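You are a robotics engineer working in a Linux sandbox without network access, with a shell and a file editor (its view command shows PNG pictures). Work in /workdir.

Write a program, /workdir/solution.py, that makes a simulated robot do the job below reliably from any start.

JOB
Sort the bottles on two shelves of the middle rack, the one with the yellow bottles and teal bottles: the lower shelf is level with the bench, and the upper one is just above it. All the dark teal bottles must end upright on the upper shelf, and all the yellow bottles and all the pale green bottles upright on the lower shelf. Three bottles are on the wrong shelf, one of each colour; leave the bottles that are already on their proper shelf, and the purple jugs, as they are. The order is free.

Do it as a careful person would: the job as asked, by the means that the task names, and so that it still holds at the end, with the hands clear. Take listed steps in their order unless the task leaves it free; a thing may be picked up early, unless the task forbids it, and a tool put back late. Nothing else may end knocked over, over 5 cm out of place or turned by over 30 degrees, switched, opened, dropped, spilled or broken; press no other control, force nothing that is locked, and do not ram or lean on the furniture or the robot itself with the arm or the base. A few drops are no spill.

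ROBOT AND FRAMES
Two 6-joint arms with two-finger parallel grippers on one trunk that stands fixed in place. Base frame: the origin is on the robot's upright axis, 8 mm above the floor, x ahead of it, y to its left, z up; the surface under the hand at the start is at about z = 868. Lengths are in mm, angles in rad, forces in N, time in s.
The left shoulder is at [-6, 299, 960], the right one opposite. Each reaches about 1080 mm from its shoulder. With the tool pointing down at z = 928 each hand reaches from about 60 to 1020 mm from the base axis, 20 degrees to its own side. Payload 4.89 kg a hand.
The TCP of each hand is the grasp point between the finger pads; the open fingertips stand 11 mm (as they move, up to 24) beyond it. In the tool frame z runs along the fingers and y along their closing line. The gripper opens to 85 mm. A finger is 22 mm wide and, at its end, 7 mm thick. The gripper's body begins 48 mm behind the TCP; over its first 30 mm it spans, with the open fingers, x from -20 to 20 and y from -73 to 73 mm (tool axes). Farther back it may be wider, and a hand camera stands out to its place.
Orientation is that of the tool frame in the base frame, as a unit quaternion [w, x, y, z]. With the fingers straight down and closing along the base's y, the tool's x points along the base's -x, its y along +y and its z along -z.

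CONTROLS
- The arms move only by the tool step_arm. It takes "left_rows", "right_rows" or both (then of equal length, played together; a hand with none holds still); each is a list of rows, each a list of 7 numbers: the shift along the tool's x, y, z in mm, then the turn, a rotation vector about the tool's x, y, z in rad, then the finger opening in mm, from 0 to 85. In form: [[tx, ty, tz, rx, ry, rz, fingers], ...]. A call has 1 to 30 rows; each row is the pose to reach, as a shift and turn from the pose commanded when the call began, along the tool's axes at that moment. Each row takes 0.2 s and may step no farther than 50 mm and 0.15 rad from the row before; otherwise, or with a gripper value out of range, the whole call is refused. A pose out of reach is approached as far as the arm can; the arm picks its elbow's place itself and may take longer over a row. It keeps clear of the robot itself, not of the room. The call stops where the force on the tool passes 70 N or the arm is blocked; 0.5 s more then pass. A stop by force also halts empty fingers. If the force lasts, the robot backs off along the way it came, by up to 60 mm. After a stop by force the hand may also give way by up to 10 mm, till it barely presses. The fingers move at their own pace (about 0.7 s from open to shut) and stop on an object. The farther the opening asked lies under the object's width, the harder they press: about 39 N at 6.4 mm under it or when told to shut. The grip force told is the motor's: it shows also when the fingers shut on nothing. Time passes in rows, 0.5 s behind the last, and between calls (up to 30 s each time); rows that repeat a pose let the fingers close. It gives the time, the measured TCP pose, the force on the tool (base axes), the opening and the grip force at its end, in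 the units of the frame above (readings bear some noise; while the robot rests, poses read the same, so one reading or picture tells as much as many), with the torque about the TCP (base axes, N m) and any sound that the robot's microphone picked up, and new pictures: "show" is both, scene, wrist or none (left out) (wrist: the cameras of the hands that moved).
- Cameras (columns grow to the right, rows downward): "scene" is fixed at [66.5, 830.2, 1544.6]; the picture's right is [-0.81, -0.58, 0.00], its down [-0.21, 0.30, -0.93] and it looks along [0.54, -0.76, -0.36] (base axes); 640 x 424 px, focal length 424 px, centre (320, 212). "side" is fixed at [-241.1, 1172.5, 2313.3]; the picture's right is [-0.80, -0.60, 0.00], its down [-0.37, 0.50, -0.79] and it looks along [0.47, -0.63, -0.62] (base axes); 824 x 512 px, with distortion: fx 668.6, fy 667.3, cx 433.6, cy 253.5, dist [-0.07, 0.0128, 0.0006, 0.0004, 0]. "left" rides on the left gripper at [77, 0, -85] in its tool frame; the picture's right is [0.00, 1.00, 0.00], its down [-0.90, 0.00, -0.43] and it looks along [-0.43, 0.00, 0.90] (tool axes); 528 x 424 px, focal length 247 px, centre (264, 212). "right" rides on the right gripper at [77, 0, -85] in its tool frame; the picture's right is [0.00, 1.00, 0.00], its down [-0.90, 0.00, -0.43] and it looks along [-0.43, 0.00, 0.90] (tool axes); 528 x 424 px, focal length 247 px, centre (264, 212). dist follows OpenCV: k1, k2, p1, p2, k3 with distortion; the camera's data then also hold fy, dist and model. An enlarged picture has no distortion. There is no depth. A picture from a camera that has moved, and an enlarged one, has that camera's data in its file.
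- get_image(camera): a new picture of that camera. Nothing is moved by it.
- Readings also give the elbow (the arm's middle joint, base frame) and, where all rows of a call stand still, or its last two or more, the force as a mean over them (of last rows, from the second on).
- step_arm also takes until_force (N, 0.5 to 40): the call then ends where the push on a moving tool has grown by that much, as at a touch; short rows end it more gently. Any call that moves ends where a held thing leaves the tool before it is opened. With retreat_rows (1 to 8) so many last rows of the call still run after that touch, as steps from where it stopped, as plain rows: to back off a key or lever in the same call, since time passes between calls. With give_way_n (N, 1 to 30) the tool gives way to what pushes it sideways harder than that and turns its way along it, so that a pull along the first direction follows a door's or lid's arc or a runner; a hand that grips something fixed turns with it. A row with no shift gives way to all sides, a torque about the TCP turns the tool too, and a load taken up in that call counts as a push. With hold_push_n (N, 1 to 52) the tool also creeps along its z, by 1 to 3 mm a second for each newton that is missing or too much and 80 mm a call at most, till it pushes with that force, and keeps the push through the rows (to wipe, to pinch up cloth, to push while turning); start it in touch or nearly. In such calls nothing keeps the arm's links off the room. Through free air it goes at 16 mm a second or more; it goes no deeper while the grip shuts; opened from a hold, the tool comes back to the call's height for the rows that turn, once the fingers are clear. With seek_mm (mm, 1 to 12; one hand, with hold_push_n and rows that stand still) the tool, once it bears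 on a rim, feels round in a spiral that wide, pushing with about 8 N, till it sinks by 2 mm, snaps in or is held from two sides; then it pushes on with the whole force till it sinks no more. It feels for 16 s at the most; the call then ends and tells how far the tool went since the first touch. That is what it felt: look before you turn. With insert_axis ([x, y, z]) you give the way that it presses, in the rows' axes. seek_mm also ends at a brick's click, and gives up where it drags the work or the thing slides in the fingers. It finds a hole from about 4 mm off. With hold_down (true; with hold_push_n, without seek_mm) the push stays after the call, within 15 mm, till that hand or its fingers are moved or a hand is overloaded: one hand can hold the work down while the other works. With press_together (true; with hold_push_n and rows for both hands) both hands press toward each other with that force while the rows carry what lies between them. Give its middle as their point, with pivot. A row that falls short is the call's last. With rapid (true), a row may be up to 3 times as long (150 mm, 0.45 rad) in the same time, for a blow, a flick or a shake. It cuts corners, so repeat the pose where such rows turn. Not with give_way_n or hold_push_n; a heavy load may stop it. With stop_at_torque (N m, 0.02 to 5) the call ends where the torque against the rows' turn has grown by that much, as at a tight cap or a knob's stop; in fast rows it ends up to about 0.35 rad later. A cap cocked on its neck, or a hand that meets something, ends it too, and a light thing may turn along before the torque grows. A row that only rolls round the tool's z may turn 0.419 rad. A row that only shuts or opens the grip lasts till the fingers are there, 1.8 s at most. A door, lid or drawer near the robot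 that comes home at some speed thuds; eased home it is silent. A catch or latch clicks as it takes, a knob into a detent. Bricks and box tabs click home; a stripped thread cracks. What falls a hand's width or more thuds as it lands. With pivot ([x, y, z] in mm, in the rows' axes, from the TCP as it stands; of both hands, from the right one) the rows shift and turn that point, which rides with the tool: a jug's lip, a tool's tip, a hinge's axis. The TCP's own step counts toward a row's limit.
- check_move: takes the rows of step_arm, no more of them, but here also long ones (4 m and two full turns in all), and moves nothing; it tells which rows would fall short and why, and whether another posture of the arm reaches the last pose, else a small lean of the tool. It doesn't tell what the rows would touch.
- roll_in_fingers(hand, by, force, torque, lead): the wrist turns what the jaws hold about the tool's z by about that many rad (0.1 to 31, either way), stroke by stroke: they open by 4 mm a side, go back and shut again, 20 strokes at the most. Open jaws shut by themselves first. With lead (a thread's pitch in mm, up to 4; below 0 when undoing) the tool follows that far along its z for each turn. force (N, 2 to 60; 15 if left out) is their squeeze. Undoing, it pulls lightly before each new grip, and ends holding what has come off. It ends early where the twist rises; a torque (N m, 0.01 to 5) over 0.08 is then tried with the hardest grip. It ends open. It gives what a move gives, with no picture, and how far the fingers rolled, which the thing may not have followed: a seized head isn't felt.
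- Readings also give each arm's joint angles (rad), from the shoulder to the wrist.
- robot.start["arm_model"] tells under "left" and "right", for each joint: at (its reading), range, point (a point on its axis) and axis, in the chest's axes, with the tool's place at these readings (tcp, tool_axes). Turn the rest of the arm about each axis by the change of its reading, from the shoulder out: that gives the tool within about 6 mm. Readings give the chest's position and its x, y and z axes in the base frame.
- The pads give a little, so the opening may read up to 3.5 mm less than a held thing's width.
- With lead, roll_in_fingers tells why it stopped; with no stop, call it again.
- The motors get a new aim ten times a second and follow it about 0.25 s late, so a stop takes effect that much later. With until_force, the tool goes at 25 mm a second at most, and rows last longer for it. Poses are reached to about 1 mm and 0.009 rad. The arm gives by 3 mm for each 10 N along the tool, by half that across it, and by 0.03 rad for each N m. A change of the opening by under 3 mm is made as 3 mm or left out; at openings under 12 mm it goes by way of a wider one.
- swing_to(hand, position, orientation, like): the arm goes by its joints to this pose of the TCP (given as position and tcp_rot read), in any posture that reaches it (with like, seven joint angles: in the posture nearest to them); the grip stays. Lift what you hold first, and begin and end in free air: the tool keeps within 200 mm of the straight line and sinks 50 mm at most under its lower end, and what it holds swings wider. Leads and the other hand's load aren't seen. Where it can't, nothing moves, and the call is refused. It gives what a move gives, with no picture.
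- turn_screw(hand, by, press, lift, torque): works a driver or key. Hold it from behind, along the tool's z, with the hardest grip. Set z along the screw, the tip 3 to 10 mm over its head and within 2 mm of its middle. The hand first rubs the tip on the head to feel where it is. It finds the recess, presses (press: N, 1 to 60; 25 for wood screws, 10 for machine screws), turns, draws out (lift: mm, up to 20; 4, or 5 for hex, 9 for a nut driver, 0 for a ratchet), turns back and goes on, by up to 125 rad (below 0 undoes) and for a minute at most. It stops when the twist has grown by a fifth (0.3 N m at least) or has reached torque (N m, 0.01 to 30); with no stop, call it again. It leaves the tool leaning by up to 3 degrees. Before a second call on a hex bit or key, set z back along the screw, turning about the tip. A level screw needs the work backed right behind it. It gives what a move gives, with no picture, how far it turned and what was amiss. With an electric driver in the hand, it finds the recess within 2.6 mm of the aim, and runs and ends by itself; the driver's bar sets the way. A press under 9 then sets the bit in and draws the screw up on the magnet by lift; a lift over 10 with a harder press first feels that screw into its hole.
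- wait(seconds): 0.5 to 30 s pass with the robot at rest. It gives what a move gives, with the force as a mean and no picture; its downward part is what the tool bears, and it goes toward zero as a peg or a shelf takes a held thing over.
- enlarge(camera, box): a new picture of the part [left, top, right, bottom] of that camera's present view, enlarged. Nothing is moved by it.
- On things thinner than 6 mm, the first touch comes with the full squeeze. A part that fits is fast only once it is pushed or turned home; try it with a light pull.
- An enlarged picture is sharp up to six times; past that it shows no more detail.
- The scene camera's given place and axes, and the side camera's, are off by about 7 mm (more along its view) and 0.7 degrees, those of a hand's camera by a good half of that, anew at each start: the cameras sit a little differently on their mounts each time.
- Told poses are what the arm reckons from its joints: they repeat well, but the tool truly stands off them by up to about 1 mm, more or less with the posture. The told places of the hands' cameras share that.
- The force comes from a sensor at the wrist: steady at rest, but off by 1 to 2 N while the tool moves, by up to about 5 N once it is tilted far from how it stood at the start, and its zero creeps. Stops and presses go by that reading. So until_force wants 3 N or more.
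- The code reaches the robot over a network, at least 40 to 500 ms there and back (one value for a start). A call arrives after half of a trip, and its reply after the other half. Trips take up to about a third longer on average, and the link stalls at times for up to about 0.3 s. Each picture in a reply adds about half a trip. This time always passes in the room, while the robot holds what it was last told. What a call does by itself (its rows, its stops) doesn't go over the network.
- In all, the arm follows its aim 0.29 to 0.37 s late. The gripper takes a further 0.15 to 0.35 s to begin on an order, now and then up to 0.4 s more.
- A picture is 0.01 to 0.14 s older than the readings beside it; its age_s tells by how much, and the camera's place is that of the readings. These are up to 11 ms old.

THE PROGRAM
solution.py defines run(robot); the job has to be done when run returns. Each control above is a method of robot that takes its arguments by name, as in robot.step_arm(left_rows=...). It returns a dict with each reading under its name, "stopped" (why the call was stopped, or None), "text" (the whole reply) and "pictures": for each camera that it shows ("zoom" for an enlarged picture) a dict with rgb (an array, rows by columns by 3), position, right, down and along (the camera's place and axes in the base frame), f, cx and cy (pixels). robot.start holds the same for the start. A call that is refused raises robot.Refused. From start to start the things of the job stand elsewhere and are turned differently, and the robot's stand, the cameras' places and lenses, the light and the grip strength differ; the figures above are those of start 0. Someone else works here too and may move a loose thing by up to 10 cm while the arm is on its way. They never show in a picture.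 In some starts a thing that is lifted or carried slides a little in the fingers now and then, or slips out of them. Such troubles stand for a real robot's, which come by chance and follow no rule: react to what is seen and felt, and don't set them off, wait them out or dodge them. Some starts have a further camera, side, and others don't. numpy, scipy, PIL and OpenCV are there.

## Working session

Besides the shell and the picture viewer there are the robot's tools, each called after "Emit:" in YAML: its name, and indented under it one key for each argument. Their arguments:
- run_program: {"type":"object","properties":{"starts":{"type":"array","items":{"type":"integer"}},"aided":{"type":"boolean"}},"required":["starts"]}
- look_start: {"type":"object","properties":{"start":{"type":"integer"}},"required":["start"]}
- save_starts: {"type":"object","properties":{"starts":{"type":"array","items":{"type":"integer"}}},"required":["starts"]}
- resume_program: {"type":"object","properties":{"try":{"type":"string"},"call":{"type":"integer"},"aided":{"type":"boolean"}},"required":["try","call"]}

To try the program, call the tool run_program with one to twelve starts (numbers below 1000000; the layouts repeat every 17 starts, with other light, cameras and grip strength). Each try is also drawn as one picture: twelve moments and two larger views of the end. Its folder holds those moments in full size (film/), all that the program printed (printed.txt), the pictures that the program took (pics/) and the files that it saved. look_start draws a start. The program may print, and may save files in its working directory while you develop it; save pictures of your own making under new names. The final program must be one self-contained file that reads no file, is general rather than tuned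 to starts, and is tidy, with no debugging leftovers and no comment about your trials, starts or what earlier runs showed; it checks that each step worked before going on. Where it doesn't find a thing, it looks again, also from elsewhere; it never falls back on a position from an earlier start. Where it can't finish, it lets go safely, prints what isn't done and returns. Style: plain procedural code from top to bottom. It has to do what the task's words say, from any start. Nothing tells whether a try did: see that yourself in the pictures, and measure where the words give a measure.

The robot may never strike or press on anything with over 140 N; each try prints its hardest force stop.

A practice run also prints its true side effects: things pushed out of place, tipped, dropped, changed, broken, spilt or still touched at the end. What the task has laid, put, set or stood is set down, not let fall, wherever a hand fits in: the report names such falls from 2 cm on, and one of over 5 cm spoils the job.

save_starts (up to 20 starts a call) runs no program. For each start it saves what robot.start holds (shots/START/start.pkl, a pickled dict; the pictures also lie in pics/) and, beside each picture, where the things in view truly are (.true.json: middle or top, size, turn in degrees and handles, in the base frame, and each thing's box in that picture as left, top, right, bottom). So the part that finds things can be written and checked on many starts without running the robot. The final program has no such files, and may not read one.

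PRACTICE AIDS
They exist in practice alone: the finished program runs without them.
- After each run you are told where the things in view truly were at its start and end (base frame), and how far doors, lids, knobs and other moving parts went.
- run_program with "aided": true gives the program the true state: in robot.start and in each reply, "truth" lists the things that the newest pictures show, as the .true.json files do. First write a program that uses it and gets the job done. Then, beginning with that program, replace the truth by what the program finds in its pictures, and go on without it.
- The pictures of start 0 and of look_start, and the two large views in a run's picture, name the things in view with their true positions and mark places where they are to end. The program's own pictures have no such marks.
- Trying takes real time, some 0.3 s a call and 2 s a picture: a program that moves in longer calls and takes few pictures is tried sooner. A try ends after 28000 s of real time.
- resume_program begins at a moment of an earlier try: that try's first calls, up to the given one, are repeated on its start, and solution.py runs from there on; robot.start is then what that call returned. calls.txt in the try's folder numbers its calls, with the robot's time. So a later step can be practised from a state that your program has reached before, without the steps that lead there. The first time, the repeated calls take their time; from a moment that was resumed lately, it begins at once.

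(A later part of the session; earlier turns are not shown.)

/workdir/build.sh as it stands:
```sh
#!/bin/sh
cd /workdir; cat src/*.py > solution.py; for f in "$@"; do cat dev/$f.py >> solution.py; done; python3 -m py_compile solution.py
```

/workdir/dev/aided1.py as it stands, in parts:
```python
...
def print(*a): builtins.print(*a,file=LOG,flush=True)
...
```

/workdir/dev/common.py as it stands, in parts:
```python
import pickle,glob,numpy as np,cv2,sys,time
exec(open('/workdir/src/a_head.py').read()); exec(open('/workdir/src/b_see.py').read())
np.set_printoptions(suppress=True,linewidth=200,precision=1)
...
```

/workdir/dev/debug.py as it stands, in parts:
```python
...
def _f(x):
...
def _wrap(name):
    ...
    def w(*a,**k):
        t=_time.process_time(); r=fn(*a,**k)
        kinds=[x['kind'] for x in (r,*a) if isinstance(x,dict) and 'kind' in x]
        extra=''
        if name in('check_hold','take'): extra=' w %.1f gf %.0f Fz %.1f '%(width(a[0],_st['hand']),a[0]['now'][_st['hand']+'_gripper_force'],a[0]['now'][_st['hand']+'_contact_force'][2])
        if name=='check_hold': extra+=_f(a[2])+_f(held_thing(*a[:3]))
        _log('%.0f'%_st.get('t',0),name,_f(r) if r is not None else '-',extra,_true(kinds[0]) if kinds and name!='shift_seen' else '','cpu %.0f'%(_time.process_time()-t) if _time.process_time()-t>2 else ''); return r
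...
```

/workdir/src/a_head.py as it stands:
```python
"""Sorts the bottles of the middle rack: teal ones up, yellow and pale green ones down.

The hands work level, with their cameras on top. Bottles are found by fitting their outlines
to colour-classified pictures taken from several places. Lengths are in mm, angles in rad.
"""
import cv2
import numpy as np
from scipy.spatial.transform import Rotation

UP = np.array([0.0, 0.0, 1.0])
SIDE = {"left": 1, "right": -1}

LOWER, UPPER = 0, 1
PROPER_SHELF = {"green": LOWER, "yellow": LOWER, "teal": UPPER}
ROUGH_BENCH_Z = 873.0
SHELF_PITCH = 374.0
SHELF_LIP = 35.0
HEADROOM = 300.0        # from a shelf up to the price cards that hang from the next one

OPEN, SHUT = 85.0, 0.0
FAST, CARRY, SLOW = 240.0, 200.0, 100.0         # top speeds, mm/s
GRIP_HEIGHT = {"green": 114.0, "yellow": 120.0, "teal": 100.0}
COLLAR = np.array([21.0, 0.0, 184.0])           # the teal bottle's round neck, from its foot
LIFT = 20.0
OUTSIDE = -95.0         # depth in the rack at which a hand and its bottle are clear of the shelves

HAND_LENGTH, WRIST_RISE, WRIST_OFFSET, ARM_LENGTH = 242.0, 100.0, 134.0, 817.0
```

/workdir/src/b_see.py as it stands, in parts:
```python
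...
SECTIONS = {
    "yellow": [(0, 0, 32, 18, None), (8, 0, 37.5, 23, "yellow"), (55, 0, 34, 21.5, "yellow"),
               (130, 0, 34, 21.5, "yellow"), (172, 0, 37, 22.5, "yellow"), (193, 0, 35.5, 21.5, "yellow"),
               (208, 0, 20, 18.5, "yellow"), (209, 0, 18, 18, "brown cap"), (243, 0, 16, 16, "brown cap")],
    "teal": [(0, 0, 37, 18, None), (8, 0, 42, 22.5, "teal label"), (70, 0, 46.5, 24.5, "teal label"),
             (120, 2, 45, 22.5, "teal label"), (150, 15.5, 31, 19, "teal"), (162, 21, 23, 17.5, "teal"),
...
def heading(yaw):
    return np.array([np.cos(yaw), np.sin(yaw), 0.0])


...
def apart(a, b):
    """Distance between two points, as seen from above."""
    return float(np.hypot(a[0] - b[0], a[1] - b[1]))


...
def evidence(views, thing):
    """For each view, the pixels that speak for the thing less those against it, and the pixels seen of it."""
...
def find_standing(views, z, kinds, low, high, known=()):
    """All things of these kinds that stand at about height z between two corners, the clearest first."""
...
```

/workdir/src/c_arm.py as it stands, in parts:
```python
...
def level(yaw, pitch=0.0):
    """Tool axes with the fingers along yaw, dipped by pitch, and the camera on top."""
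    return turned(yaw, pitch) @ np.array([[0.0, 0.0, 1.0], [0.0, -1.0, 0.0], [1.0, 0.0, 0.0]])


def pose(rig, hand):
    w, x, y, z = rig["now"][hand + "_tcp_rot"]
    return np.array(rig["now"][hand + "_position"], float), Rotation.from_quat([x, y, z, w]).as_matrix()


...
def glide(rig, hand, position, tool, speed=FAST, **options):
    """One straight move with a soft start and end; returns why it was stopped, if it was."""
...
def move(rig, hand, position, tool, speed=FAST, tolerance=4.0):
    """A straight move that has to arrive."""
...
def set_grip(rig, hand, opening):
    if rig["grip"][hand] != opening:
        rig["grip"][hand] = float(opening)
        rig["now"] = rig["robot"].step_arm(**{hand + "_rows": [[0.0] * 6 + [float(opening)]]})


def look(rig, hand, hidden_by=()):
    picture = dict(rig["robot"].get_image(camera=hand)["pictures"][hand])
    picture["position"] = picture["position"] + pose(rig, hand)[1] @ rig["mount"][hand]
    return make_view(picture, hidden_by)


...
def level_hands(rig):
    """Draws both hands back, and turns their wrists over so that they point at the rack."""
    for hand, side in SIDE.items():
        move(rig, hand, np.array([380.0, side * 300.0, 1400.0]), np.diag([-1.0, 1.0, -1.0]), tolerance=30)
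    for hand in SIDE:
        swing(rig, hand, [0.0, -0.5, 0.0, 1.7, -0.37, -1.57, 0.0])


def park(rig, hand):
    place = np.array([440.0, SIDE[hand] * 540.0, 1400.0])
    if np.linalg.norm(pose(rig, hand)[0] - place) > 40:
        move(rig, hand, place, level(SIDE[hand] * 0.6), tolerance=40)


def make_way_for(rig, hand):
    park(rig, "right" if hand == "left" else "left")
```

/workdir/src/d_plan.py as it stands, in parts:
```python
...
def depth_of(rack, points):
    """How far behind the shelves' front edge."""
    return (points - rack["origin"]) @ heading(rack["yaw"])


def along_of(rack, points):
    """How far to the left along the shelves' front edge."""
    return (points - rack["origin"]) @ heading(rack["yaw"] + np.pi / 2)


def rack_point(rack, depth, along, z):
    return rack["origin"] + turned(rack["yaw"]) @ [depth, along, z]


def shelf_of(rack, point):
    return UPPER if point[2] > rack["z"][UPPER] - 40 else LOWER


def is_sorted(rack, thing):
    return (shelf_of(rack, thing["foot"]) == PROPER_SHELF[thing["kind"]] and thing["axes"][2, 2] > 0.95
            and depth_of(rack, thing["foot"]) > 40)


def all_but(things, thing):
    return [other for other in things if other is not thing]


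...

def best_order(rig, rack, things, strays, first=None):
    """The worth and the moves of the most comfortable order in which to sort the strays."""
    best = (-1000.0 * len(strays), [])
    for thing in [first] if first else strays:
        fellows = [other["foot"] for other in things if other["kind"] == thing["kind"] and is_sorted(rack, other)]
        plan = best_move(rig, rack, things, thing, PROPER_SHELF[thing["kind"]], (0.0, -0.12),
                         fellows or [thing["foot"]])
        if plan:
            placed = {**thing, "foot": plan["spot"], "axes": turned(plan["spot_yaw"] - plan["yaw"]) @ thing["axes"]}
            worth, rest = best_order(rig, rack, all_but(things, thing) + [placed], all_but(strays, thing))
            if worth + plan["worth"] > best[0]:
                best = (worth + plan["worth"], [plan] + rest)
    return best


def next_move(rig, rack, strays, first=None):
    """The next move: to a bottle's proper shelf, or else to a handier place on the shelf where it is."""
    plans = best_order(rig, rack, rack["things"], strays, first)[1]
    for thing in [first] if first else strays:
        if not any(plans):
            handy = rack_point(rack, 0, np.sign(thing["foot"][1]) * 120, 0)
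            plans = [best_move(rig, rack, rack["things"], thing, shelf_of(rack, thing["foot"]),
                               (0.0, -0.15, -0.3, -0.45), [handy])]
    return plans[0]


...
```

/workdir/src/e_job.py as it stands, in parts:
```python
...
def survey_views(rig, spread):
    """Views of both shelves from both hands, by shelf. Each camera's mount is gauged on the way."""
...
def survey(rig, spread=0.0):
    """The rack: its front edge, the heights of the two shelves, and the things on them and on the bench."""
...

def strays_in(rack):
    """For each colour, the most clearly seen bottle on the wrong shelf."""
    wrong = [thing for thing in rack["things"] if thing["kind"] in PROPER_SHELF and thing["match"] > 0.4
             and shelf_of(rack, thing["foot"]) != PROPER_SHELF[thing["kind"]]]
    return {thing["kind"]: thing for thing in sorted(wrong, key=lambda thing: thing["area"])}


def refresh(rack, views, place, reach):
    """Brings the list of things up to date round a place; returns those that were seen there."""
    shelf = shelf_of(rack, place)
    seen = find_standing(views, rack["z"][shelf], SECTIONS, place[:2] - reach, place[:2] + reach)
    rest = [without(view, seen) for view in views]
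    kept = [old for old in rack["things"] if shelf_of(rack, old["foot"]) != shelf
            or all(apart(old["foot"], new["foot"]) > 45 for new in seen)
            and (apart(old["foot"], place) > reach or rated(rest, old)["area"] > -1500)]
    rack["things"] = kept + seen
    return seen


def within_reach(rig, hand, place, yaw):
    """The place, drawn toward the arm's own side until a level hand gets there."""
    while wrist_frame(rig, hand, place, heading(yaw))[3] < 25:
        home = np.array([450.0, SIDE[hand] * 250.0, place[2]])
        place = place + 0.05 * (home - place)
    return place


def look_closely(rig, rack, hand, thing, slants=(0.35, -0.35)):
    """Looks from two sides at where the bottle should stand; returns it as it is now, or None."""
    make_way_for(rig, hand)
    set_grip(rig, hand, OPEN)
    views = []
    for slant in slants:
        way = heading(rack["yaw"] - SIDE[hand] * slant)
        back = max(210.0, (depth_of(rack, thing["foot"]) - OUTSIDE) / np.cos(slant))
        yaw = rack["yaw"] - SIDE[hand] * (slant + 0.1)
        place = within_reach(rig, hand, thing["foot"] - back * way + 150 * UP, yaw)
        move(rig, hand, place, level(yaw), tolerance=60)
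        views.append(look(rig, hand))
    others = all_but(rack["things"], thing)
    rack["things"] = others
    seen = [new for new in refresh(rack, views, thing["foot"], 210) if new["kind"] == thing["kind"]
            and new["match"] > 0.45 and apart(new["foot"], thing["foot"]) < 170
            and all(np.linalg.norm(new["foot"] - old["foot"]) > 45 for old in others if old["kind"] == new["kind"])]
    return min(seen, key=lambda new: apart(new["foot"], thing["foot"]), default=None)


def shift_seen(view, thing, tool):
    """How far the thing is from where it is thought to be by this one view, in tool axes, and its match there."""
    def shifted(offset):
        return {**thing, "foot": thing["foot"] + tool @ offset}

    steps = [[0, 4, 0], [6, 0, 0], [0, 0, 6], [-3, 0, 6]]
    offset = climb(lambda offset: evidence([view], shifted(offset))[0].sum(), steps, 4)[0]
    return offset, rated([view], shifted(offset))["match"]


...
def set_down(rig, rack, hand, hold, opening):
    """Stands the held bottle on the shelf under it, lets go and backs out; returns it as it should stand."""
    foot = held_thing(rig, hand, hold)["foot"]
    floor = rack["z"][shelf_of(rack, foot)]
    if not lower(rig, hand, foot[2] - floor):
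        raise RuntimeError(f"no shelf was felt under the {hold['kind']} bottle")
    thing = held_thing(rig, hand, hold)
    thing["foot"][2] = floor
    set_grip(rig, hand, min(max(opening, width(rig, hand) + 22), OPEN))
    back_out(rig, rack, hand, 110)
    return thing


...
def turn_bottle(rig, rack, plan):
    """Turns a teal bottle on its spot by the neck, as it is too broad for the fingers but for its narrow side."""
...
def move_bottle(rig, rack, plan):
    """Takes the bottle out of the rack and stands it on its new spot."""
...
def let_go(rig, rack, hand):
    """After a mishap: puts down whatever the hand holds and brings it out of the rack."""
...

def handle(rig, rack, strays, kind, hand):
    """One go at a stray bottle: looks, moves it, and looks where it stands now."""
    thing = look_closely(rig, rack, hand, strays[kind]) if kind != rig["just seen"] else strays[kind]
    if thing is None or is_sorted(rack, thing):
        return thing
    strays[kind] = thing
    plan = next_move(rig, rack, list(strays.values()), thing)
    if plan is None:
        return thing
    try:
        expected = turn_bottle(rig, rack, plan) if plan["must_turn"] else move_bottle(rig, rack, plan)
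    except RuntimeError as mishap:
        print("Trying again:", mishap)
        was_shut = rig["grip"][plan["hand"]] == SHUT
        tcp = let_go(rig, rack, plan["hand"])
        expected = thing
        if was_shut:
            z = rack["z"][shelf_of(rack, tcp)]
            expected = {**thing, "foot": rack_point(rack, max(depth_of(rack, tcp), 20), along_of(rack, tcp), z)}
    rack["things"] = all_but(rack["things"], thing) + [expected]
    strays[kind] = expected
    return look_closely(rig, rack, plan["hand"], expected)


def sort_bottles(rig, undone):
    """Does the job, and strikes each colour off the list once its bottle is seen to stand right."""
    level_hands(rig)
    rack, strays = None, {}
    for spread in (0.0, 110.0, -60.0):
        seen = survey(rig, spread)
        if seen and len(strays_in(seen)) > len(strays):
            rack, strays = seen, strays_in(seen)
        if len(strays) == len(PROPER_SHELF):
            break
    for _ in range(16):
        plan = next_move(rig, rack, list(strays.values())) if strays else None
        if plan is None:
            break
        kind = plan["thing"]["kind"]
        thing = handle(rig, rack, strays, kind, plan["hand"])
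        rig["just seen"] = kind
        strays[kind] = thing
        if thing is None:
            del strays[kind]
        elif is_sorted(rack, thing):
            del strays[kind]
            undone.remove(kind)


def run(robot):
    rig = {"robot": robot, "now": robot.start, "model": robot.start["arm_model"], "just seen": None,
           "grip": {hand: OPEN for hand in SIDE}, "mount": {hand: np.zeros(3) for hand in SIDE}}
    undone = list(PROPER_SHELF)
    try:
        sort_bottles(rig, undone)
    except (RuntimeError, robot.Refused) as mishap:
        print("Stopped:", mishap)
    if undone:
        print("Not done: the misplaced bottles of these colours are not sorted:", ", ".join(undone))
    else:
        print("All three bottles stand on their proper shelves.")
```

```bash
cd /workdir && python3 - <<'EOF'
s=open('src/e_job.py').read()
a=s.index('def strays_in(rack):'); b=s.index('def within_reach')
s=s[:a]+'''def strays_in(rack):
    """For each colour, the most clearly seen bottle on the wrong shelf."""
    wrong = [thing for thing in rack["things"] if thing["kind"] in PROPER_SHELF and thing["match"] > 0.4
             and shelf_of(rack, thing["foot"]) != PROPER_SHELF[thing["kind"]]]
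    return list({thing["kind"]: thing for thing in sorted(wrong, key=lambda thing: thing["area"])}.values())


def refresh(rack, views, place, reach, target=None):
    """Brings the things round a place up to date; tells whether the target is among those seen."""
    shelf = shelf_of(rack, place)
    known = [old for old in rack["things"] if shelf_of(rack, old["foot"]) == shelf or old is target]
    found = find_standing(views, rack["z"][shelf], SECTIONS, place[:2] - reach, place[:2] + reach)
    pairs = [(new, old) for new in found for old in known if new["kind"] == old["kind"]]
    target_seen = False
    for new, old in sorted(pairs, key=lambda pair: np.linalg.norm(pair[0]["foot"] - pair[1]["foot"])):
        if not (is_among(found, new) and is_among(known, old)):
            continue
        if old is target:
            if new["match"] < 0.45 or new["area"] < 3000 or depth_of(rack, new["foot"]) > BACK_ROW \\
                    and apart(new["foot"], old["foot"]) > 115:
                continue
            target_seen = True
        elif apart(new["foot"], old["foot"]) > 130:
            continue
        if old is target or evidence(views, old)[0].sum() < 0.6 * evidence(views, new)[0].sum():
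            old.update(new)
        found, known = all_but(found, new), all_but(known, old)
    rack["things"] += [new for new in found if apart(new["foot"], place) < reach and new["match"] > 0.45]
    return target_seen


'''+s[b:]
a=s.index('def look_closely'); b=s.index('def shift_seen')
s=s[:a]+'''def look_closely(rig, rack, hand, thing, slants=(0.35, -0.35), distance=210.0):
    """Looks from several sides at where the bottle should stand; tells whether it was found there or nearby."""
    make_way_for(rig, hand)
    set_grip(rig, hand, OPEN)
    views = []
    for slant in slants:
        way = heading(rack["yaw"] - SIDE[hand] * slant)
        back = max(distance, (depth_of(rack, thing["foot"]) - OUTSIDE) / np.cos(slant))
        yaw = rack["yaw"] - SIDE[hand] * (slant + 0.1)
        place = within_reach(rig, hand, thing["foot"] - back * way + 150 * UP, yaw)
        move(rig, hand, place, level(yaw), tolerance=60)
        views.append(look(rig, hand))
    return refresh(rack, views, thing["foot"], distance, thing)


def locate(rig, rack, hand, thing):
    """Finds a bottle again, near where it should be or else anywhere in the rack; tells whether it stands."""
    if look_closely(rig, rack, hand, thing) or look_closely(rig, rack, hand, thing, (-0.5, 0.0, 0.5), 270.0):
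        return True
    views = survey_views(rig, 30.0)
    for shelf in (LOWER, UPPER):
        if refresh(rack, views[shelf], rack_point(rack, 100, np.mean(rack["span"]), rack["z"][shelf]), 520, thing):
            return look_closely(rig, rack, hand, thing)
    return False


'''+s[b:]
s=s.replace('''    """Stands the held bottle on the shelf under it, lets go and backs out; returns it as it should stand."""''','''    """Stands the held bottle on the shelf under it, lets go and backs out; returns it as it should stand."""''')
a=s.index('def handle('); b=s.index('def run(robot)')
s=s[:a]+'''def carry_out(rig, rack, plan):
    """One go at a bottle. Notes where it should stand afterwards."""
    thing = plan["thing"]
    try:
        thing.update(turn_bottle(rig, rack, plan) if plan["must_turn"] else move_bottle(rig, rack, plan))
    except RuntimeError as mishap:
        print("Trying again:", mishap)
        was_shut = rig["grip"][plan["hand"]] == SHUT
        tcp = let_go(rig, rack, plan["hand"])
        if was_shut:
            z = rack["z"][shelf_of(rack, tcp)]
            thing["foot"] = rack_point(rack, max(depth_of(rack, tcp), 20), along_of(rack, tcp), z)


def find_rack(rig):
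    """Surveys the rack, from other places too if need be, until a misplaced bottle of each colour is seen."""
    racks = []
    for spread in (0.0, 110.0, -60.0):
        racks += filter(None, [survey(rig, spread)])
        if racks and len(strays_in(racks[-1])) == len(PROPER_SHELF):
            break
    if not racks:
        raise RuntimeError("the rack with the bottles was not found")
    return max(racks, key=lambda rack: len(strays_in(rack)))


def sort_bottles(rig, rack, done):
    """Moves the strays one at a time. A colour is done while its bottle was last seen to stand right."""
    strays, seen, hand = strays_in(rack), [], "right"
    for _ in range(40):
        plan = next_move(rig, rack, [thing for thing in strays if not is_sorted(rack, thing)])
        due = [thing for thing in ([plan["thing"]] if plan else strays) if not is_among(seen, thing)]
        if plan and not due:
            carry_out(rig, rack, plan)
            seen, due = [], [plan["thing"]]
        if not due:
            break
        thing, hand = due[0], plan["hand"] if plan else hand
        done.discard(thing["kind"])
        if not locate(rig, rack, hand, thing):
            print(f"The {thing['kind']} bottle is not to be seen standing anywhere.")
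            strays = all_but(strays, thing)
        elif is_sorted(rack, thing):
            done.add(thing["kind"])
        seen.append(thing)


def run(robot):
    rig = {"robot": robot, "now": robot.start, "model": robot.start["arm_model"],
           "grip": {hand: OPEN for hand in SIDE}, "mount": {hand: np.zeros(3) for hand in SIDE}}
    done = set()
    try:
        level_hands(rig)
        sort_bottles(rig, find_rack(rig), done)
        for hand in SIDE:
            park(rig, hand)
    except (RuntimeError, robot.Refused) as mishap:
        print("Stopped:", mishap)
    for kind in PROPER_SHELF:
        shelf = "upper" if PROPER_SHELF[kind] == UPPER else "lower"
        print(f"Done: the {kind} bottle stands on the {shelf} shelf." if kind in done else
              f"Not done: the misplaced {kind} bottle is not on the {shelf} shelf.")
'''
open('src/e_job.py','w').write(s)
s=open('src/d_plan.py').read()
s=s.replace('''def all_but(''','''def is_among(things, thing):
    return any(other is thing for other in things)


def all_but(''')
s=s.replace('strays, first=None):','strays):').replace('for thing in [first] if first else strays:','for thing in strays:').replace('strays, first)[1]','strays)[1]')
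s=s.replace('    return plans[0]\n','    return plans[0] if plans else None\n')
open('src/d_plan.py','w').write(s)
s=open('src/a_head.py').read()
s=s.replace('OUTSIDE = -95.0 ','BACK_ROW = 220.0        # depth in the rack from which the stock at the back stands\nOUTSIDE = -95.0 ')
open('src/a_head.py','w').write(s)
s=open('dev/debug.py').read()
s=s.replace("        if name=='check_hold': extra+=","        if name in('look_closely','locate'): extra=_f(a[3])\n        if name=='check_hold': extra+=")
open('dev/debug.py','w').write(s)
EOF
./build.sh debug
```

```text
(no output)
```

Emit:
run_program:
  starts: [0,3,9,11,13,15]
  aided: true

```text
start 0: the program ran to its end; ended at 129 s after 66 calls; force stops 0; side effects: none; picture: runs/009_start0/film.png
truly, at the start (base frame, mm): bathroom cleaner bottle middle [769.0, -9.0, 1355.0], turned 180.0 degrees; centre rack third shelf top [894.0, -79.0, 868.0], turned -92.0 degrees; toilet cleaner bottle middle [793.0, 108.0, 962.0], turned -98.0 degrees; centre rack fourth shelf top [894.0, -79.0, 1242.0], turned -92.0 degrees; bleach bottle middle [772.0, -234.0, 1343.0], turned -144.0 degrees; price card middle [709.0, 143.0, 1575.0], turned -92.0 degrees; toilet cleaner cap middle [766.0, 185.0, 1436.0], turned -95.0 degrees; bathroom cleaner cap middle [769.0, -9.0, 1468.0], turned 180.0 degrees; toilet cleaner bottle middle [764.0, 165.0, 1336.0], turned -95.0 degrees; price card middle [693.0, -389.0, 1576.0], turned -92.0 degrees; bleach cap middle [772.0, -234.0, 1438.0], turned -144.0 degrees; lemon washing powder box middle [740.0, 29.0, 1706.0], turned -92.0 degrees
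truly, at the end (base frame, mm): bathroom cleaner bottle middle [769.0, -9.0, 1355.0], turned 180.0 degrees; centre rack third shelf top [894.0, -79.0, 868.0], turned -92.0 degrees; toilet cleaner bottle middle [793.0, 108.0, 962.0], turned -98.0 degrees; centre rack fourth shelf top [894.0, -79.0, 1242.0], turned -92.0 degrees; bleach bottle middle [777.0, -85.0, 969.0], turned -147.0 degrees; toilet cleaner cap middle [796.0, 129.0, 1062.0], turned -98.0 degrees; bleach cap middle [777.0, -85.0, 1064.0], turned -147.0 degrees; price card middle [713.0, 301.0, 1206.0], turned -92.0 degrees; bathroom cleaner cap middle [772.0, 310.0, 1094.0], turned -88.0 degrees; price card middle [690.0, -492.0, 1207.0], turned -92.0 degrees; bathroom cleaner bottle middle [772.0, 310.0, 981.0], turned -88.0 degrees; toilet cleaner bottle middle [764.0, 165.0, 1336.0], turned -95.0 degrees; floor cleaner cap middle [778.0, -237.0, 1107.0], turned -100.0 degrees; floor cleaner jug middle [777.0, -242.0, 990.0], turned -100.0 degrees; floor cleaner jug middle [752.0, -423.0, 1364.0], turned -100.0 degrees; price card middle [693.0, -389.0, 1576.0], turned -92.0 degrees
truly, parts that move: spray bottle trigger turns from 0 (shut) to 20 (open) degrees: -0 at the start, -0 to -0 on the way, -0 at the end
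Trying again: the left hand fell short of its aim
Stopped: the left hand fell short of its aim
Done: the green bottle stands on the lower shelf.
Not done: the misplaced yellow bottle is not on the lower shelf.
Not done: the misplaced teal bottle is not on the upper shelf.

start 3: the program ran to its end; ended at 296 s after 151 calls; force stops 0; side effects: none; picture: runs/009_start3/film.png
truly, at the start (base frame, mm): bathroom cleaner bottle middle [799.0, -16.0, 1355.0], turned 37.0 degrees; centre rack third shelf top [904.0, -88.0, 868.0], turned -95.0 degrees; toilet cleaner bottle middle [816.0, 105.0, 961.0], turned -101.0 degrees; centre rack fourth shelf top [904.0, -88.0, 1242.0], turned -95.0 degrees; bleach bottle middle [806.0, -243.0, 1342.0], turned -138.0 degrees; price card middle [734.0, 146.0, 1574.0], turned -95.0 degrees; price card middle [683.0, -385.0, 1575.0], turned -95.0 degrees; toilet cleaner cap middle [793.0, 184.0, 1435.0], turned -98.0 degrees
truly, at the end (base frame, mm): bathroom cleaner bottle middle [828.0, 78.0, 981.0], turned 5.0 degrees; toilet cleaner bottle middle [778.0, -159.0, 1335.0], turned -180.0 degrees; centre rack fourth shelf top [904.0, -88.0, 1242.0], turned -95.0 degrees; bleach bottle middle [794.0, -70.0, 968.0], turned -143.0 degrees; price card middle [674.0, -487.0, 1207.0], turned -95.0 degrees; floor cleaner jug middle [741.0, -422.0, 1363.0], turned -103.0 degrees; price card middle [683.0, -385.0, 1575.0], turned -95.0 degrees; floor cleaner cap middle [742.0, -417.0, 1481.0], turned -103.0 degrees; spray bottle trigger middle [571.0, -707.0, 1093.0], turned to -0.0 degrees (shut 0.0, open 20.0); lavender washing powder box middle [715.0, -436.0, 1705.0], turned -96.0 degrees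; price card middle [749.0, 303.0, 1205.0], turned -95.0 degrees; toilet cleaner cap middle [815.0, 313.0, 1435.0], turned -99.0 degrees
truly, parts that move: spray bottle trigger turns from 0 (shut) to 20 (open) degrees: -0 at the start, -0 to -0 on the way, -0 at the end
Done: the green bottle stands on the lower shelf.
Done: the yellow bottle stands on the lower shelf.
Done: the teal bottle stands on the upper shelf.

start 9: the program ran to its end; ended at 207 s after 124 calls; force stops 0; side effects: none; picture: runs/009_start9/film.png
truly, at the start (base frame, mm): bathroom cleaner bottle middle [779.0, -42.0, 1360.0], turned -59.0 degrees; centre rack third shelf top [909.0, -93.0, 873.0], turned -92.0 degrees; toilet cleaner bottle middle [801.0, 118.0, 966.0], turned -168.0 degrees; centre rack fourth shelf top [909.0, -93.0, 1247.0], turned -92.0 degrees; bleach bottle middle [803.0, -252.0, 1347.0], turned -22.0 degrees; price card middle [732.0, 289.0, 1210.0], turned -92.0 degrees; toilet cleaner bottle middle [795.0, 282.0, 1340.0], turned -96.0 degrees; bathroom cleaner cap middle [791.0, 298.0, 1098.0], turned -88.0 degrees; toilet cleaner bottle middle [781.0, 152.0, 1340.0], turned -95.0 degrees; toilet cleaner cap middle [797.0, 303.0, 1441.0], turned -96.0 degrees; toilet cleaner cap middle [783.0, 173.0, 1441.0], turned -95.0 degrees; bathroom cleaner bottle middle [791.0, 298.0, 986.0], turned -88.0 degrees; toilet cleaner cap middle [821.0, 123.0, 1067.0], turned -168.0 degrees; price card middle [725.0, 131.0, 1579.0], turned -92.0 degrees; price card middle [704.0, -401.0, 1580.0], turned -92.0 degrees; bathroom cleaner cap middle [779.0, -42.0, 1472.0], turned -59.0 degrees
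truly, at the end (base frame, mm): bathroom cleaner bottle middle [796.0, -39.0, 986.0], turned -79.0 degrees; centre rack third shelf top [909.0, -93.0, 873.0], turned -92.0 degrees; toilet cleaner bottle middle [793.0, -83.0, 1340.0], turned -175.0 degrees; centre rack fourth shelf top [909.0, -93.0, 1247.0], turned -92.0 degrees; bleach bottle middle [801.0, 98.0, 973.0], turned -15.0 degrees; price card middle [700.0, -504.0, 1212.0], turned -92.0 degrees; floor cleaner jug middle [764.0, -435.0, 1368.0], turned -100.0 degrees; price card middle [704.0, -401.0, 1580.0], turned -92.0 degrees; floor cleaner cap middle [765.0, -430.0, 1486.0], turned -100.0 degrees; spray bottle trigger middle [609.0, -729.0, 1098.0], turned to -0.0 degrees (shut 0.0, open 20.0); price card middle [732.0, 289.0, 1210.0], turned -92.0 degrees; toilet cleaner cap middle [797.0, 303.0, 1441.0], turned -96.0 degrees; lavender washing powder box middle [739.0, -451.0, 1710.0], turned -93.0 degrees; toilet cleaner bottle middle [795.0, 282.0, 1340.0], turned -96.0 degrees
truly, parts that move: spray bottle trigger turns from 0 (shut) to 20 (open) degrees: -0 at the start, -0 to -0 on the way, -0 at the end
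Done: the green bottle stands on the lower shelf.
Done: the yellow bottle stands on the lower shelf.
Done: the teal bottle stands on the upper shelf.

start 11: the program ran to its end; ended at 131 s after 66 calls; force stops 0; side effects: none; picture: runs/009_start11/film.png
truly, at the start (base frame, mm): bathroom cleaner bottle middle [771.0, 118.0, 1370.0], turned 50.0 degrees; centre rack third shelf top [893.0, -6.0, 883.0], turned -88.0 degrees; toilet cleaner bottle middle [779.0, 174.0, 976.0], turned -94.0 degrees; centre rack fourth shelf top [893.0, -6.0, 1257.0], turned -88.0 degrees; bleach bottle middle [800.0, -173.0, 1357.0], turned -18.0 degrees; price card middle [692.0, 203.0, 1589.0], turned -88.0 degrees; toilet cleaner cap middle [746.0, 249.0, 1451.0], turned -91.0 degrees; bathroom cleaner cap middle [771.0, 118.0, 1482.0], turned 50.0 degrees; price card middle [714.0, -330.0, 1590.0], turned -88.0 degrees; toilet cleaner bottle middle [746.0, 228.0, 1350.0], turned -91.0 degrees; bleach cap middle [800.0, -173.0, 1452.0], turned -18.0 degrees; lemon washing powder box middle [731.0, 91.0, 1720.0], turned -88.0 degrees; lavender washing powder box middle [727.0, 244.0, 1720.0], turned -87.0 degrees
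truly, at the end (base frame, mm): bathroom cleaner bottle middle [771.0, 118.0, 1370.0], turned 50.0 degrees; centre rack third shelf top [893.0, -6.0, 883.0], turned -88.0 degrees; toilet cleaner bottle middle [779.0, 174.0, 976.0], turned -94.0 degrees; centre rack fourth shelf top [893.0, -6.0, 1257.0], turned -88.0 degrees; bleach bottle middle [779.0, -3.0, 983.0], turned -9.0 degrees; toilet cleaner cap middle [781.0, 194.0, 1077.0], turned -94.0 degrees; bleach cap middle [779.0, -3.0, 1078.0], turned -9.0 degrees; price card middle [686.0, 361.0, 1220.0], turned -88.0 degrees; bathroom cleaner cap middle [744.0, 374.0, 1108.0], turned -84.0 degrees; toilet cleaner bottle middle [746.0, 228.0, 1350.0], turned -91.0 degrees; bathroom cleaner bottle middle [744.0, 374.0, 996.0], turned -84.0 degrees; floor cleaner cap middle [788.0, -172.0, 1122.0], turned -96.0 degrees; price card middle [718.0, -432.0, 1222.0], turned -88.0 degrees; floor cleaner jug middle [788.0, -177.0, 1004.0], turned -96.0 degrees; spray bottle trigger middle [646.0, -664.0, 1108.0], turned to -0.0 degrees (shut 0.0, open 20.0); bathroom cleaner cap middle [971.0, 190.0, 1108.0], turned -90.0 degrees
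truly, parts that move: spray bottle trigger turns from 0 (shut) to 20 (open) degrees: -0 at the start, -0 to -0 on the way, -0 at the end
Trying again: the left hand fell short of its aim
Stopped: the left hand fell short of its aim
Done: the green bottle stands on the lower shelf.
Not done: the misplaced yellow bottle is not on the lower shelf.
Not done: the misplaced teal bottle is not on the upper shelf.

start 13: the program ran to its end; ended at 119 s after 66 calls; force stops 0; side effects: none; picture: runs/009_start13/film.png
truly, at the start (base frame, mm): bathroom cleaner bottle middle [791.0, 103.0, 1360.0], turned 141.0 degrees; centre rack third shelf top [879.0, 11.0, 873.0], turned -87.0 degrees; toilet cleaner bottle middle [764.0, 190.0, 966.0], turned -93.0 degrees; bleach bottle middle [788.0, -157.0, 1347.0], turned -17.0 degrees; price card middle [677.0, 219.0, 1580.0], turned -87.0 degrees; toilet cleaner cap middle [731.0, 265.0, 1441.0], turned -90.0 degrees; price card middle [702.0, -314.0, 1580.0], turned -87.0 degrees; toilet cleaner bottle middle [731.0, 244.0, 1340.0], turned -90.0 degrees; bleach cap middle [788.0, -157.0, 1443.0], turned -17.0 degrees; lemon washing powder box middle [726.0, -46.0, 1710.0], turned -87.0 degrees; lemon washing powder box middle [732.0, -200.0, 1710.0], turned -87.0 degrees; toilet cleaner cap middle [734.0, 395.0, 1441.0], turned -91.0 degrees; lavender washing powder box middle [712.0, 260.0, 1710.0], turned -87.0 degrees
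truly, at the end (base frame, mm): bathroom cleaner bottle middle [791.0, 103.0, 1360.0], turned 141.0 degrees; centre rack third shelf top [879.0, 11.0, 873.0], turned -87.0 degrees; toilet cleaner bottle middle [764.0, 190.0, 966.0], turned -93.0 degrees; centre rack fourth shelf top [879.0, 11.0, 1247.0], turned -87.0 degrees; bleach bottle middle [760.0, -2.0, 973.0], turned -11.0 degrees; toilet cleaner cap middle [766.0, 211.0, 1067.0], turned -93.0 degrees; bleach cap middle [760.0, -2.0, 1069.0], turned -11.0 degrees; price card middle [670.0, 376.0, 1211.0], turned -87.0 degrees; bathroom cleaner cap middle [728.0, 390.0, 1098.0], turned -83.0 degrees; toilet cleaner bottle middle [731.0, 244.0, 1340.0], turned -90.0 degrees; bathroom cleaner bottle middle [728.0, 390.0, 986.0], turned -83.0 degrees; price card middle [707.0, -416.0, 1212.0], turned -87.0 degrees; toilet cleaner bottle middle [734.0, 375.0, 1340.0], turned -91.0 degrees; floor cleaner cap middle [776.0, -155.0, 1112.0], turned -95.0 degrees; spray bottle trigger middle [637.0, -649.0, 1098.0], turned to -0.0 degrees (shut 0.0, open 20.0); floor cleaner jug middle [775.0, -161.0, 994.0], turned -95.0 degrees
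truly, parts that move: spray bottle trigger turns from 0 (shut) to 20 (open) degrees: -0 at the start, -0 to -0 on the way, -0 at the end
Trying again: the left hand fell short of its aim
Stopped: the left hand fell short of its aim
Done: the green bottle stands on the lower shelf.
Not done: the misplaced yellow bottle is not on the lower shelf.
Not done: the misplaced teal bottle is not on the upper shelf.

start 15: the program ran to its end; ended at 233 s after 127 calls; force stops 0; side effects: none; picture: runs/009_start15/film.png
truly, at the start (base frame, mm): bathroom cleaner bottle middle [753.0, 95.0, 1369.0], turned 11.0 degrees; centre rack third shelf top [890.0, 24.0, 882.0], turned -85.0 degrees; toilet cleaner bottle middle [757.0, 188.0, 975.0], turned -120.0 degrees; centre rack fourth shelf top [890.0, 24.0, 1256.0], turned -85.0 degrees; bleach bottle middle [805.0, -147.0, 1356.0], turned -15.0 degrees; price card middle [680.0, 224.0, 1589.0], turned -85.0 degrees; toilet cleaner cap middle [732.0, 272.0, 1450.0], turned -88.0 degrees; price card middle [725.0, -307.0, 1589.0], turned -85.0 degrees; bathroom cleaner cap middle [753.0, 95.0, 1481.0], turned 11.0 degrees; toilet cleaner bottle middle [732.0, 251.0, 1349.0], turned -88.0 degrees; toilet cleaner cap middle [730.0, 403.0, 1450.0], turned -89.0 degrees; bleach cap middle [805.0, -147.0, 1452.0], turned -15.0 degrees; lavender washing powder box middle [713.0, 267.0, 1719.0], turned -84.0 degrees
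truly, at the end (base frame, mm): bathroom cleaner bottle middle [781.0, 248.0, 995.0], turned 11.0 degrees; centre rack third shelf top [890.0, 24.0, 882.0], turned -85.0 degrees; toilet cleaner bottle middle [776.0, -54.0, 1349.0], turned -171.0 degrees; centre rack fourth shelf top [890.0, 24.0, 1256.0], turned -85.0 degrees; bleach bottle middle [777.0, 6.0, 982.0], turned -7.0 degrees; toilet cleaner cap middle [730.0, 403.0, 1450.0], turned -89.0 degrees; price card middle [666.0, 381.0, 1220.0], turned -85.0 degrees; toilet cleaner bottle middle [730.0, 382.0, 1349.0], turned -89.0 degrees; price card middle [734.0, -410.0, 1221.0], turned -85.0 degrees; spray bottle trigger middle [673.0, -645.0, 1107.0], turned to -0.0 degrees (shut 0.0, open 20.0); toilet cleaner cap middle [732.0, 272.0, 1450.0], turned -88.0 degrees; floor cleaner jug middle [789.0, -334.0, 1377.0], turned -93.0 degrees; price card middle [725.0, -307.0, 1589.0], turned -85.0 degrees; toilet cleaner bottle middle [732.0, 251.0, 1349.0], turned -88.0 degrees; floor cleaner cap middle [789.0, -328.0, 1495.0], turned -93.0 degrees; lavender washing powder box middle [698.0, 420.0, 1719.0], turned -85.0 degrees
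truly, parts that move: spray bottle trigger turns from 0 (shut) to 20 (open) degrees: -0 at the start, -0 to -0 on the way, -0 at the end
Done: the green bottle stands on the lower shelf.
Done: the yellow bottle stands on the lower shelf.
Done: the teal bottle stands on the upper shelf.
```

```bash
cd /workdir && for s in 0 11; do echo == $s; tail -n 6 runs/009_start$s/log.txt | cut -c1-210; tail -n 7 runs/009_start$s/calls.txt | cut -c1-250; done; echo; cat runs/009_start3/log.txt | cut -c1-200 | tail -n 75
```

```text
== 0
99 set_down green(780,-85,871 yaw 0 up 1.0 m 0.00)   TRUE 777,-85,868 yaw 33 tilt 0 
104 look_closely True green(777,-85,870 yaw 0 up 1.0 m 0.84)  TRUE 777,-85,868 yaw 33 tilt 0 
104 next_move {worth:-65.48 thing:teal(795,108,868 yaw 85 up 1.0 m 0.63) hand:right pitch:0.00 yaw:0.08 opening:75.00 must_turn:True spot:798,-146,1245 spot_yaw:0.08}   
111 look_closely True teal(792,108,868 yaw 81 up 1.0 m 0.68)  TRUE 793,108,868 yaw 82 tilt 0 
111 next_move {worth:-64.93 thing:teal(792,108,868 yaw 81 up 1.0 m 0.68) hand:right pitch:0.00 yaw:0.08 opening:75.00 must_turn:True spot:798,-146,1245 spot_yaw:0.08}   
111 best_turn [left -0.17 0.48 -0.77]   TRUE 793,108,868 yaw 82 tilt 0 
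60 118.9 s step_arm
61 123.8 s step_arm
62 124.9 s step_arm
63 126.0 s step_arm
64 127.2 s step_arm
65 128.3 s step_arm
66 129.4 s step_arm
== 11
101 set_down green(774,-3,884 yaw 5 up 1.0 m 0.00)   TRUE 779,-3,883 yaw 171 tilt 0 
107 look_closely True green(779,-2,885 yaw 0 up 1.0 m 0.80)  TRUE 779,-3,883 yaw 171 tilt 0 
107 next_move {worth:-66.52 thing:teal(778,174,882 yaw 86 up 1.0 m 0.66) hand:right pitch:0.00 yaw:0.20 opening:75.00 must_turn:True spot:774,-47,1256 spot_yaw:0.15}   
113 look_closely True teal(779,173,882 yaw 81 up 1.0 m 0.66)  TRUE 779,174,883 yaw 86 tilt 0 
113 next_move {worth:-66.02 thing:teal(779,173,882 yaw 81 up 1.0 m 0.66) hand:right pitch:0.00 yaw:0.20 opening:75.00 must_turn:True spot:774,-47,1256 spot_yaw:0.15}   
113 best_turn [left -0.17 0.55 -0.65]   TRUE 779,174,883 yaw 86 tilt 0 
60 121.2 s step_arm
61 125.6 s step_arm
62 126.9 s step_arm
63 128.0 s step_arm
64 129.1 s step_arm
65 130.2 s step_arm
66 131.3 s step_arm

69 shift_seen [-3,0,4 0.82]   
72 shift_seen [-3,0,2 0.56]   
74 shift_seen [-3,-0,7 0.52]   
74 take hold(slid 0,0,0 bias -3,-0,7)  w 61.2 gf 28 Fz -3.7   TRUE 807,-243,1241 yaw 42 tilt 0 
77 shift_seen [0,0,0 0.52]   
77 check_hold -  w 61.2 gf 28 Fz -8.6 hold(slid 0,0,0 bias -3,-0,7)green(805,-242,1262 yaw 0 up 1.0 m 0.00)  TRUE 808,-243,1261 yaw 42 tilt 0 
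81 shift_seen [0,0,2 0.55]   
81 check_hold -  w 61.2 gf 27 Fz -9.6 hold(slid 0,0,2 bias -3,-0,7)green(607,-232,1283 yaw 0 up 1.0 m 0.00)  TRUE 608,-233,1281 yaw 42 tilt 1 
86 check_spot True   TRUE 591,-265,910 yaw 44 tilt 1 
89 shift_seen [4,0,-4 0.56]   
89 check_hold -  w 60.3 gf 25 Fz -9.4 hold(slid 4,0,-3 bias -3,-0,7)green(619,-54,913 yaw -2 up 1.0 m 0.00)  TRUE 624,-54,911 yaw 37 tilt 1 
93 shift_seen [-1,0,2 0.49]   
93 check_hold -  w 60.3 gf 26 Fz -9.3 hold(slid 3,0,-2 bias -3,-0,7)green(789,-69,883 yaw -3 up 1.0 m 0.00)  TRUE 792,-70,882 yaw 37 tilt 1 
96 lower True   
100 set_down green(789,-69,868 yaw -3 up 1.0 m 0.00)   TRUE 794,-70,868 yaw 37 tilt 0 
105 look_closely True green(792,-70,869 yaw 0 up 1.0 m 0.81)  TRUE 794,-70,868 yaw 37 tilt 0 
105 next_move {worth:-66.37 thing:teal(815,105,866 yaw 78 up 1.0 m 0.64) hand:right pitch:0.00 yaw:0.05 opening:75.00 must_turn:True spot:779,-159,1241 spot_yaw:0.00}   
112 look_closely True teal(811,105,867 yaw 72 up 1.0 m 0.66)  TRUE 816,105,868 yaw 79 tilt 0 
112 next_move {worth:-66.71 thing:teal(811,105,867 yaw 72 up 1.0 m 0.66) hand:right pitch:0.00 yaw:0.05 opening:75.00 must_turn:True spot:779,-159,1241 spot_yaw:0.00}   
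112 best_turn [left -0.17 0.45 -0.75]   TRUE 816,105,868 yaw 79 tilt 0 
125 shift_seen [2,1,-1 0.78]   
128 shift_seen [2,1,2 0.84]   
132 shift_seen [-1,-2,4 1.25]   
135 shift_seen [-5,-2,7 0.87]   
135 take hold(slid 0,0,0 bias -5,-2,7)  w 33.3 gf 28 Fz 1.4   TRUE 816,105,868 yaw 79 tilt 0 
137 shift_seen [-2,0,2 0.92]   
137 check_hold -  w 33.3 gf 28 Fz -5.3 hold(slid -2,0,2 bias -5,-2,7)teal(813,105,874 yaw 72 up 1.0 m 0.00)  TRUE 816,105,875 yaw 79 tilt 0 
142 shift_seen [-1,3,0 0.73]   
142 check_hold -  w 33.3 gf 28 Fz -3.9 hold(slid -2,0,2 bias -5,-2,7)teal(813,105,874 yaw 4 up 1.0 m 0.00)  TRUE 813,102,876 yaw 10 tilt 1 
144 lower True   
149 set_down teal(813,105,868 yaw 4 up 1.0 m 0.00)   TRUE 815,102,868 yaw 10 tilt 0 
155 look_closely True teal(813,103,868 yaw 8 up 1.0 m 0.98)  TRUE 815,102,868 yaw 10 tilt 0 
155 next_move {worth:-31.75 thing:teal(813,103,868 yaw 8 up 1.0 m 0.98) hand:right pitch:0.00 yaw:0.10 opening:75.41 must_turn:False spot:779,-159,1241 spot_yaw:0.00}   
167 shift_seen [-3,1,-1 1.17]   
170 shift_seen [-3,1,-3 1.17]   
174 shift_seen [-2,-0,-4 1.07]   
177 shift_seen [-2,0,0 1.08]   
177 take hold(slid 0,0,0 bias -2,0,0)  w 47.1 gf 29 Fz -3.3   TRUE 815,101,868 yaw 8 tilt 0 
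179 shift_seen [0,0,0 1.06]   
179 check_hold -  w 47.1 gf 29 Fz -9.1 hold(slid 0,0,0 bias -2,0,0)teal(812,102,887 yaw 5 up 1.0 m 0.00)  TRUE 814,102,887 yaw 8 tilt 0 
183 shift_seen [0,0,2 0.97]   
183 check_hold -  w 47.1 gf 28 Fz -9.3 hold(slid 0,0,2 bias -2,0,0)teal(638,84,908 yaw 5 up 1.0 m 0.00)  TRUE 639,84,907 yaw 8 tilt 0 
188 check_spot True   TRUE 615,12,1280 yaw 1 tilt 0 
191 shift_seen [-7,0,-1 1.05]   
191 check_hold -  w 46.5 gf 26 Fz -9.2 hold(slid -7,0,1 bias -2,0,0)teal(611,-160,1274 yaw 0 up 1.0 m 0.00)  TRUE 610,-160,1274 yaw 0 tilt 0 
195 shift_seen [0,0,-1 1.05]   
195 check_hold -  w 46.5 gf 26 Fz -9.4 hold(slid -7,0,0 bias -2,0,0)teal(779,-159,1257 yaw 0 up 1.0 m 0.00)  TRUE 778,-159,1256 yaw 0 tilt 0 
198 lower True   
202 set_down teal(778,-159,1241 yaw 0 up 1.0 m 0.00)   TRUE 778,-159,1242 yaw 0 tilt 0 
209 look_closely True teal(772,-158,1240 yaw 0 up 1.0 m 0.98)  TRUE 778,-159,1242 yaw 0 tilt 0 
209 next_move {worth:-58.70 thing:yellow(797,-16,1242 yaw 38 up 1.0 m 0.84) hand:left pitch:0.00 yaw:-0.55 opening:85.00 must_turn:False spot:833,137,868 spot_yaw:-0.10}   
221 look_closely True yellow(798,-15,1243 yaw -142 up 1.0 m 0.88)  TRUE 799,-16,1242 yaw -143 tilt 0 
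221 next_move {worth:-58.42 thing:yellow(798,-15,1243 yaw -142 up 1.0 m 0.88) hand:right pitch:-0.12 yaw:0.20 opening:80.31 must_turn:False spot:827,78,868 spot_yaw:-0.10}   
232 shift_seen [-2,1,-2 0.90]   
234 shift_seen [-3,0,-1 0.92]   
239 shift_seen [3,0,2 0.72]   
241 shift_seen [4,4,2 0.65]   
241 take hold(slid 0,0,0 bias 4,4,2)  w 48.9 gf 28 Fz -3.7   TRUE 801,-16,1241 yaw -152 tilt 1 
244 shift_seen [0,0,-1 0.67]   
244 check_hold -  w 48.3 gf 27 Fz -8.5 hold(slid 0,0,-1 bias 4,4,2)yellow(798,-17,1262 yaw -168 up 1.0 m 0.00)  TRUE 800,-14,1261 yaw -152 tilt 0 
248 shift_seen [-1,0,1 0.72]   
248 check_hold -  w 48.3 gf 28 Fz -9.1 hold(slid -1,0,0 bias 4,4,2)yellow(624,-53,1282 yaw -168 up 1.0 m 0.00)  TRUE 626,-51,1281 yaw -152 tilt 0 
253 check_spot True   TRUE 606,-116,911 yaw -166 tilt 0 
256 shift_seen [-1,-1,2 0.76]   
256 check_hold -  w 46.5 gf 25 Fz -9.6 hold(slid -2,0,2 bias 4,4,2)yellow(639,96,907 yaw 174 up 1.0 m 0.00)  TRUE 641,97,906 yaw -175 tilt 0 
260 shift_seen [0,-1,-2 0.74]   
260 check_hold -  w 46.5 gf 26 Fz -9.1 hold(slid -1,0,-1 bias 4,4,2)yellow(825,77,884 yaw 174 up 1.0 m 0.00)  TRUE 828,77,884 yaw -175 tilt 1 
263 lower True   
268 set_down yellow(825,77,868 yaw 174 up 1.0 m 0.00)   TRUE 828,78,868 yaw -175 tilt 0 
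274 look_closely True yellow(826,79,866 yaw 4 up 1.0 m 0.92)  TRUE 828,78,868 yaw -175 tilt 0 
274 next_move -   
283 look_closely True teal(774,-158,1241 yaw 0 up 1.0 m 0.99)  TRUE 778,-159,1242 yaw 0 tilt 0 
283 next_move -   
290 look_closely True green(792,-69,869 yaw 0 up 1.0 m 0.81)  TRUE 794,-70,868 yaw 37 tilt 0 
290 next_move -   
```

View /workdir/runs/009_start0/film.png

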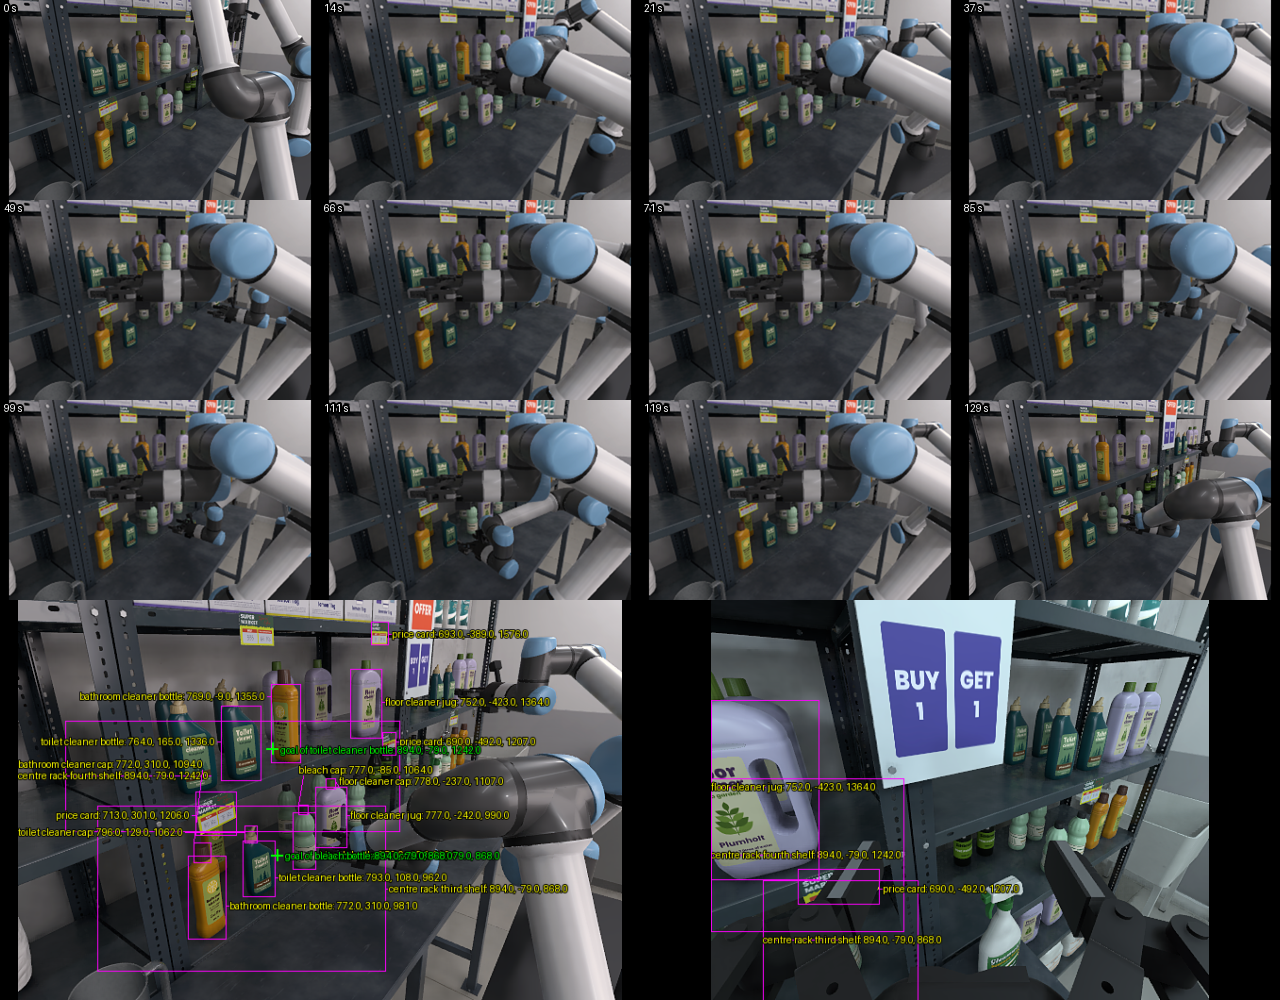

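```bash
cd /workdir && cat > dev/probe.py <<'EOF'

def rowto(rig,hand,position,tool):
    start, axes = pose(rig, hand)
    return [*map(float,axes.T @ (position - start)),*map(float,Rotation.from_matrix(axes.T @ tool).as_rotvec()),85.0]
def run(robot):
    import pickle
    rig = {"robot": robot, "now": robot.start, "model": robot.start["arm_model"],
           "grip": {hand: OPEN for hand in SIDE}, "mount": {hand: np.zeros(3) for hand in SIDE}}
    level_hands(rig)
    for h in SIDE: park(rig,h)
    r=robot.check_move(left_rows=[rowto(rig,'left',np.array([617.,36,1052]),level(0.48,-0.17))])
    print({k:v for k,v in r.items()})
    r=robot.check_move(left_rows=[rowto(rig,'left',np.array([617.,236,1052]),level(0.,0))])
    print({k:v for k,v in r.items()})
    glide(rig,'left',np.array([617.,36,1052]),level(0.48,-0.17))
    print(rig['now']['text'])
    print(robot.start['arm_model']['left'])
EOF
./build.sh probe
```

```text
(no output)
```

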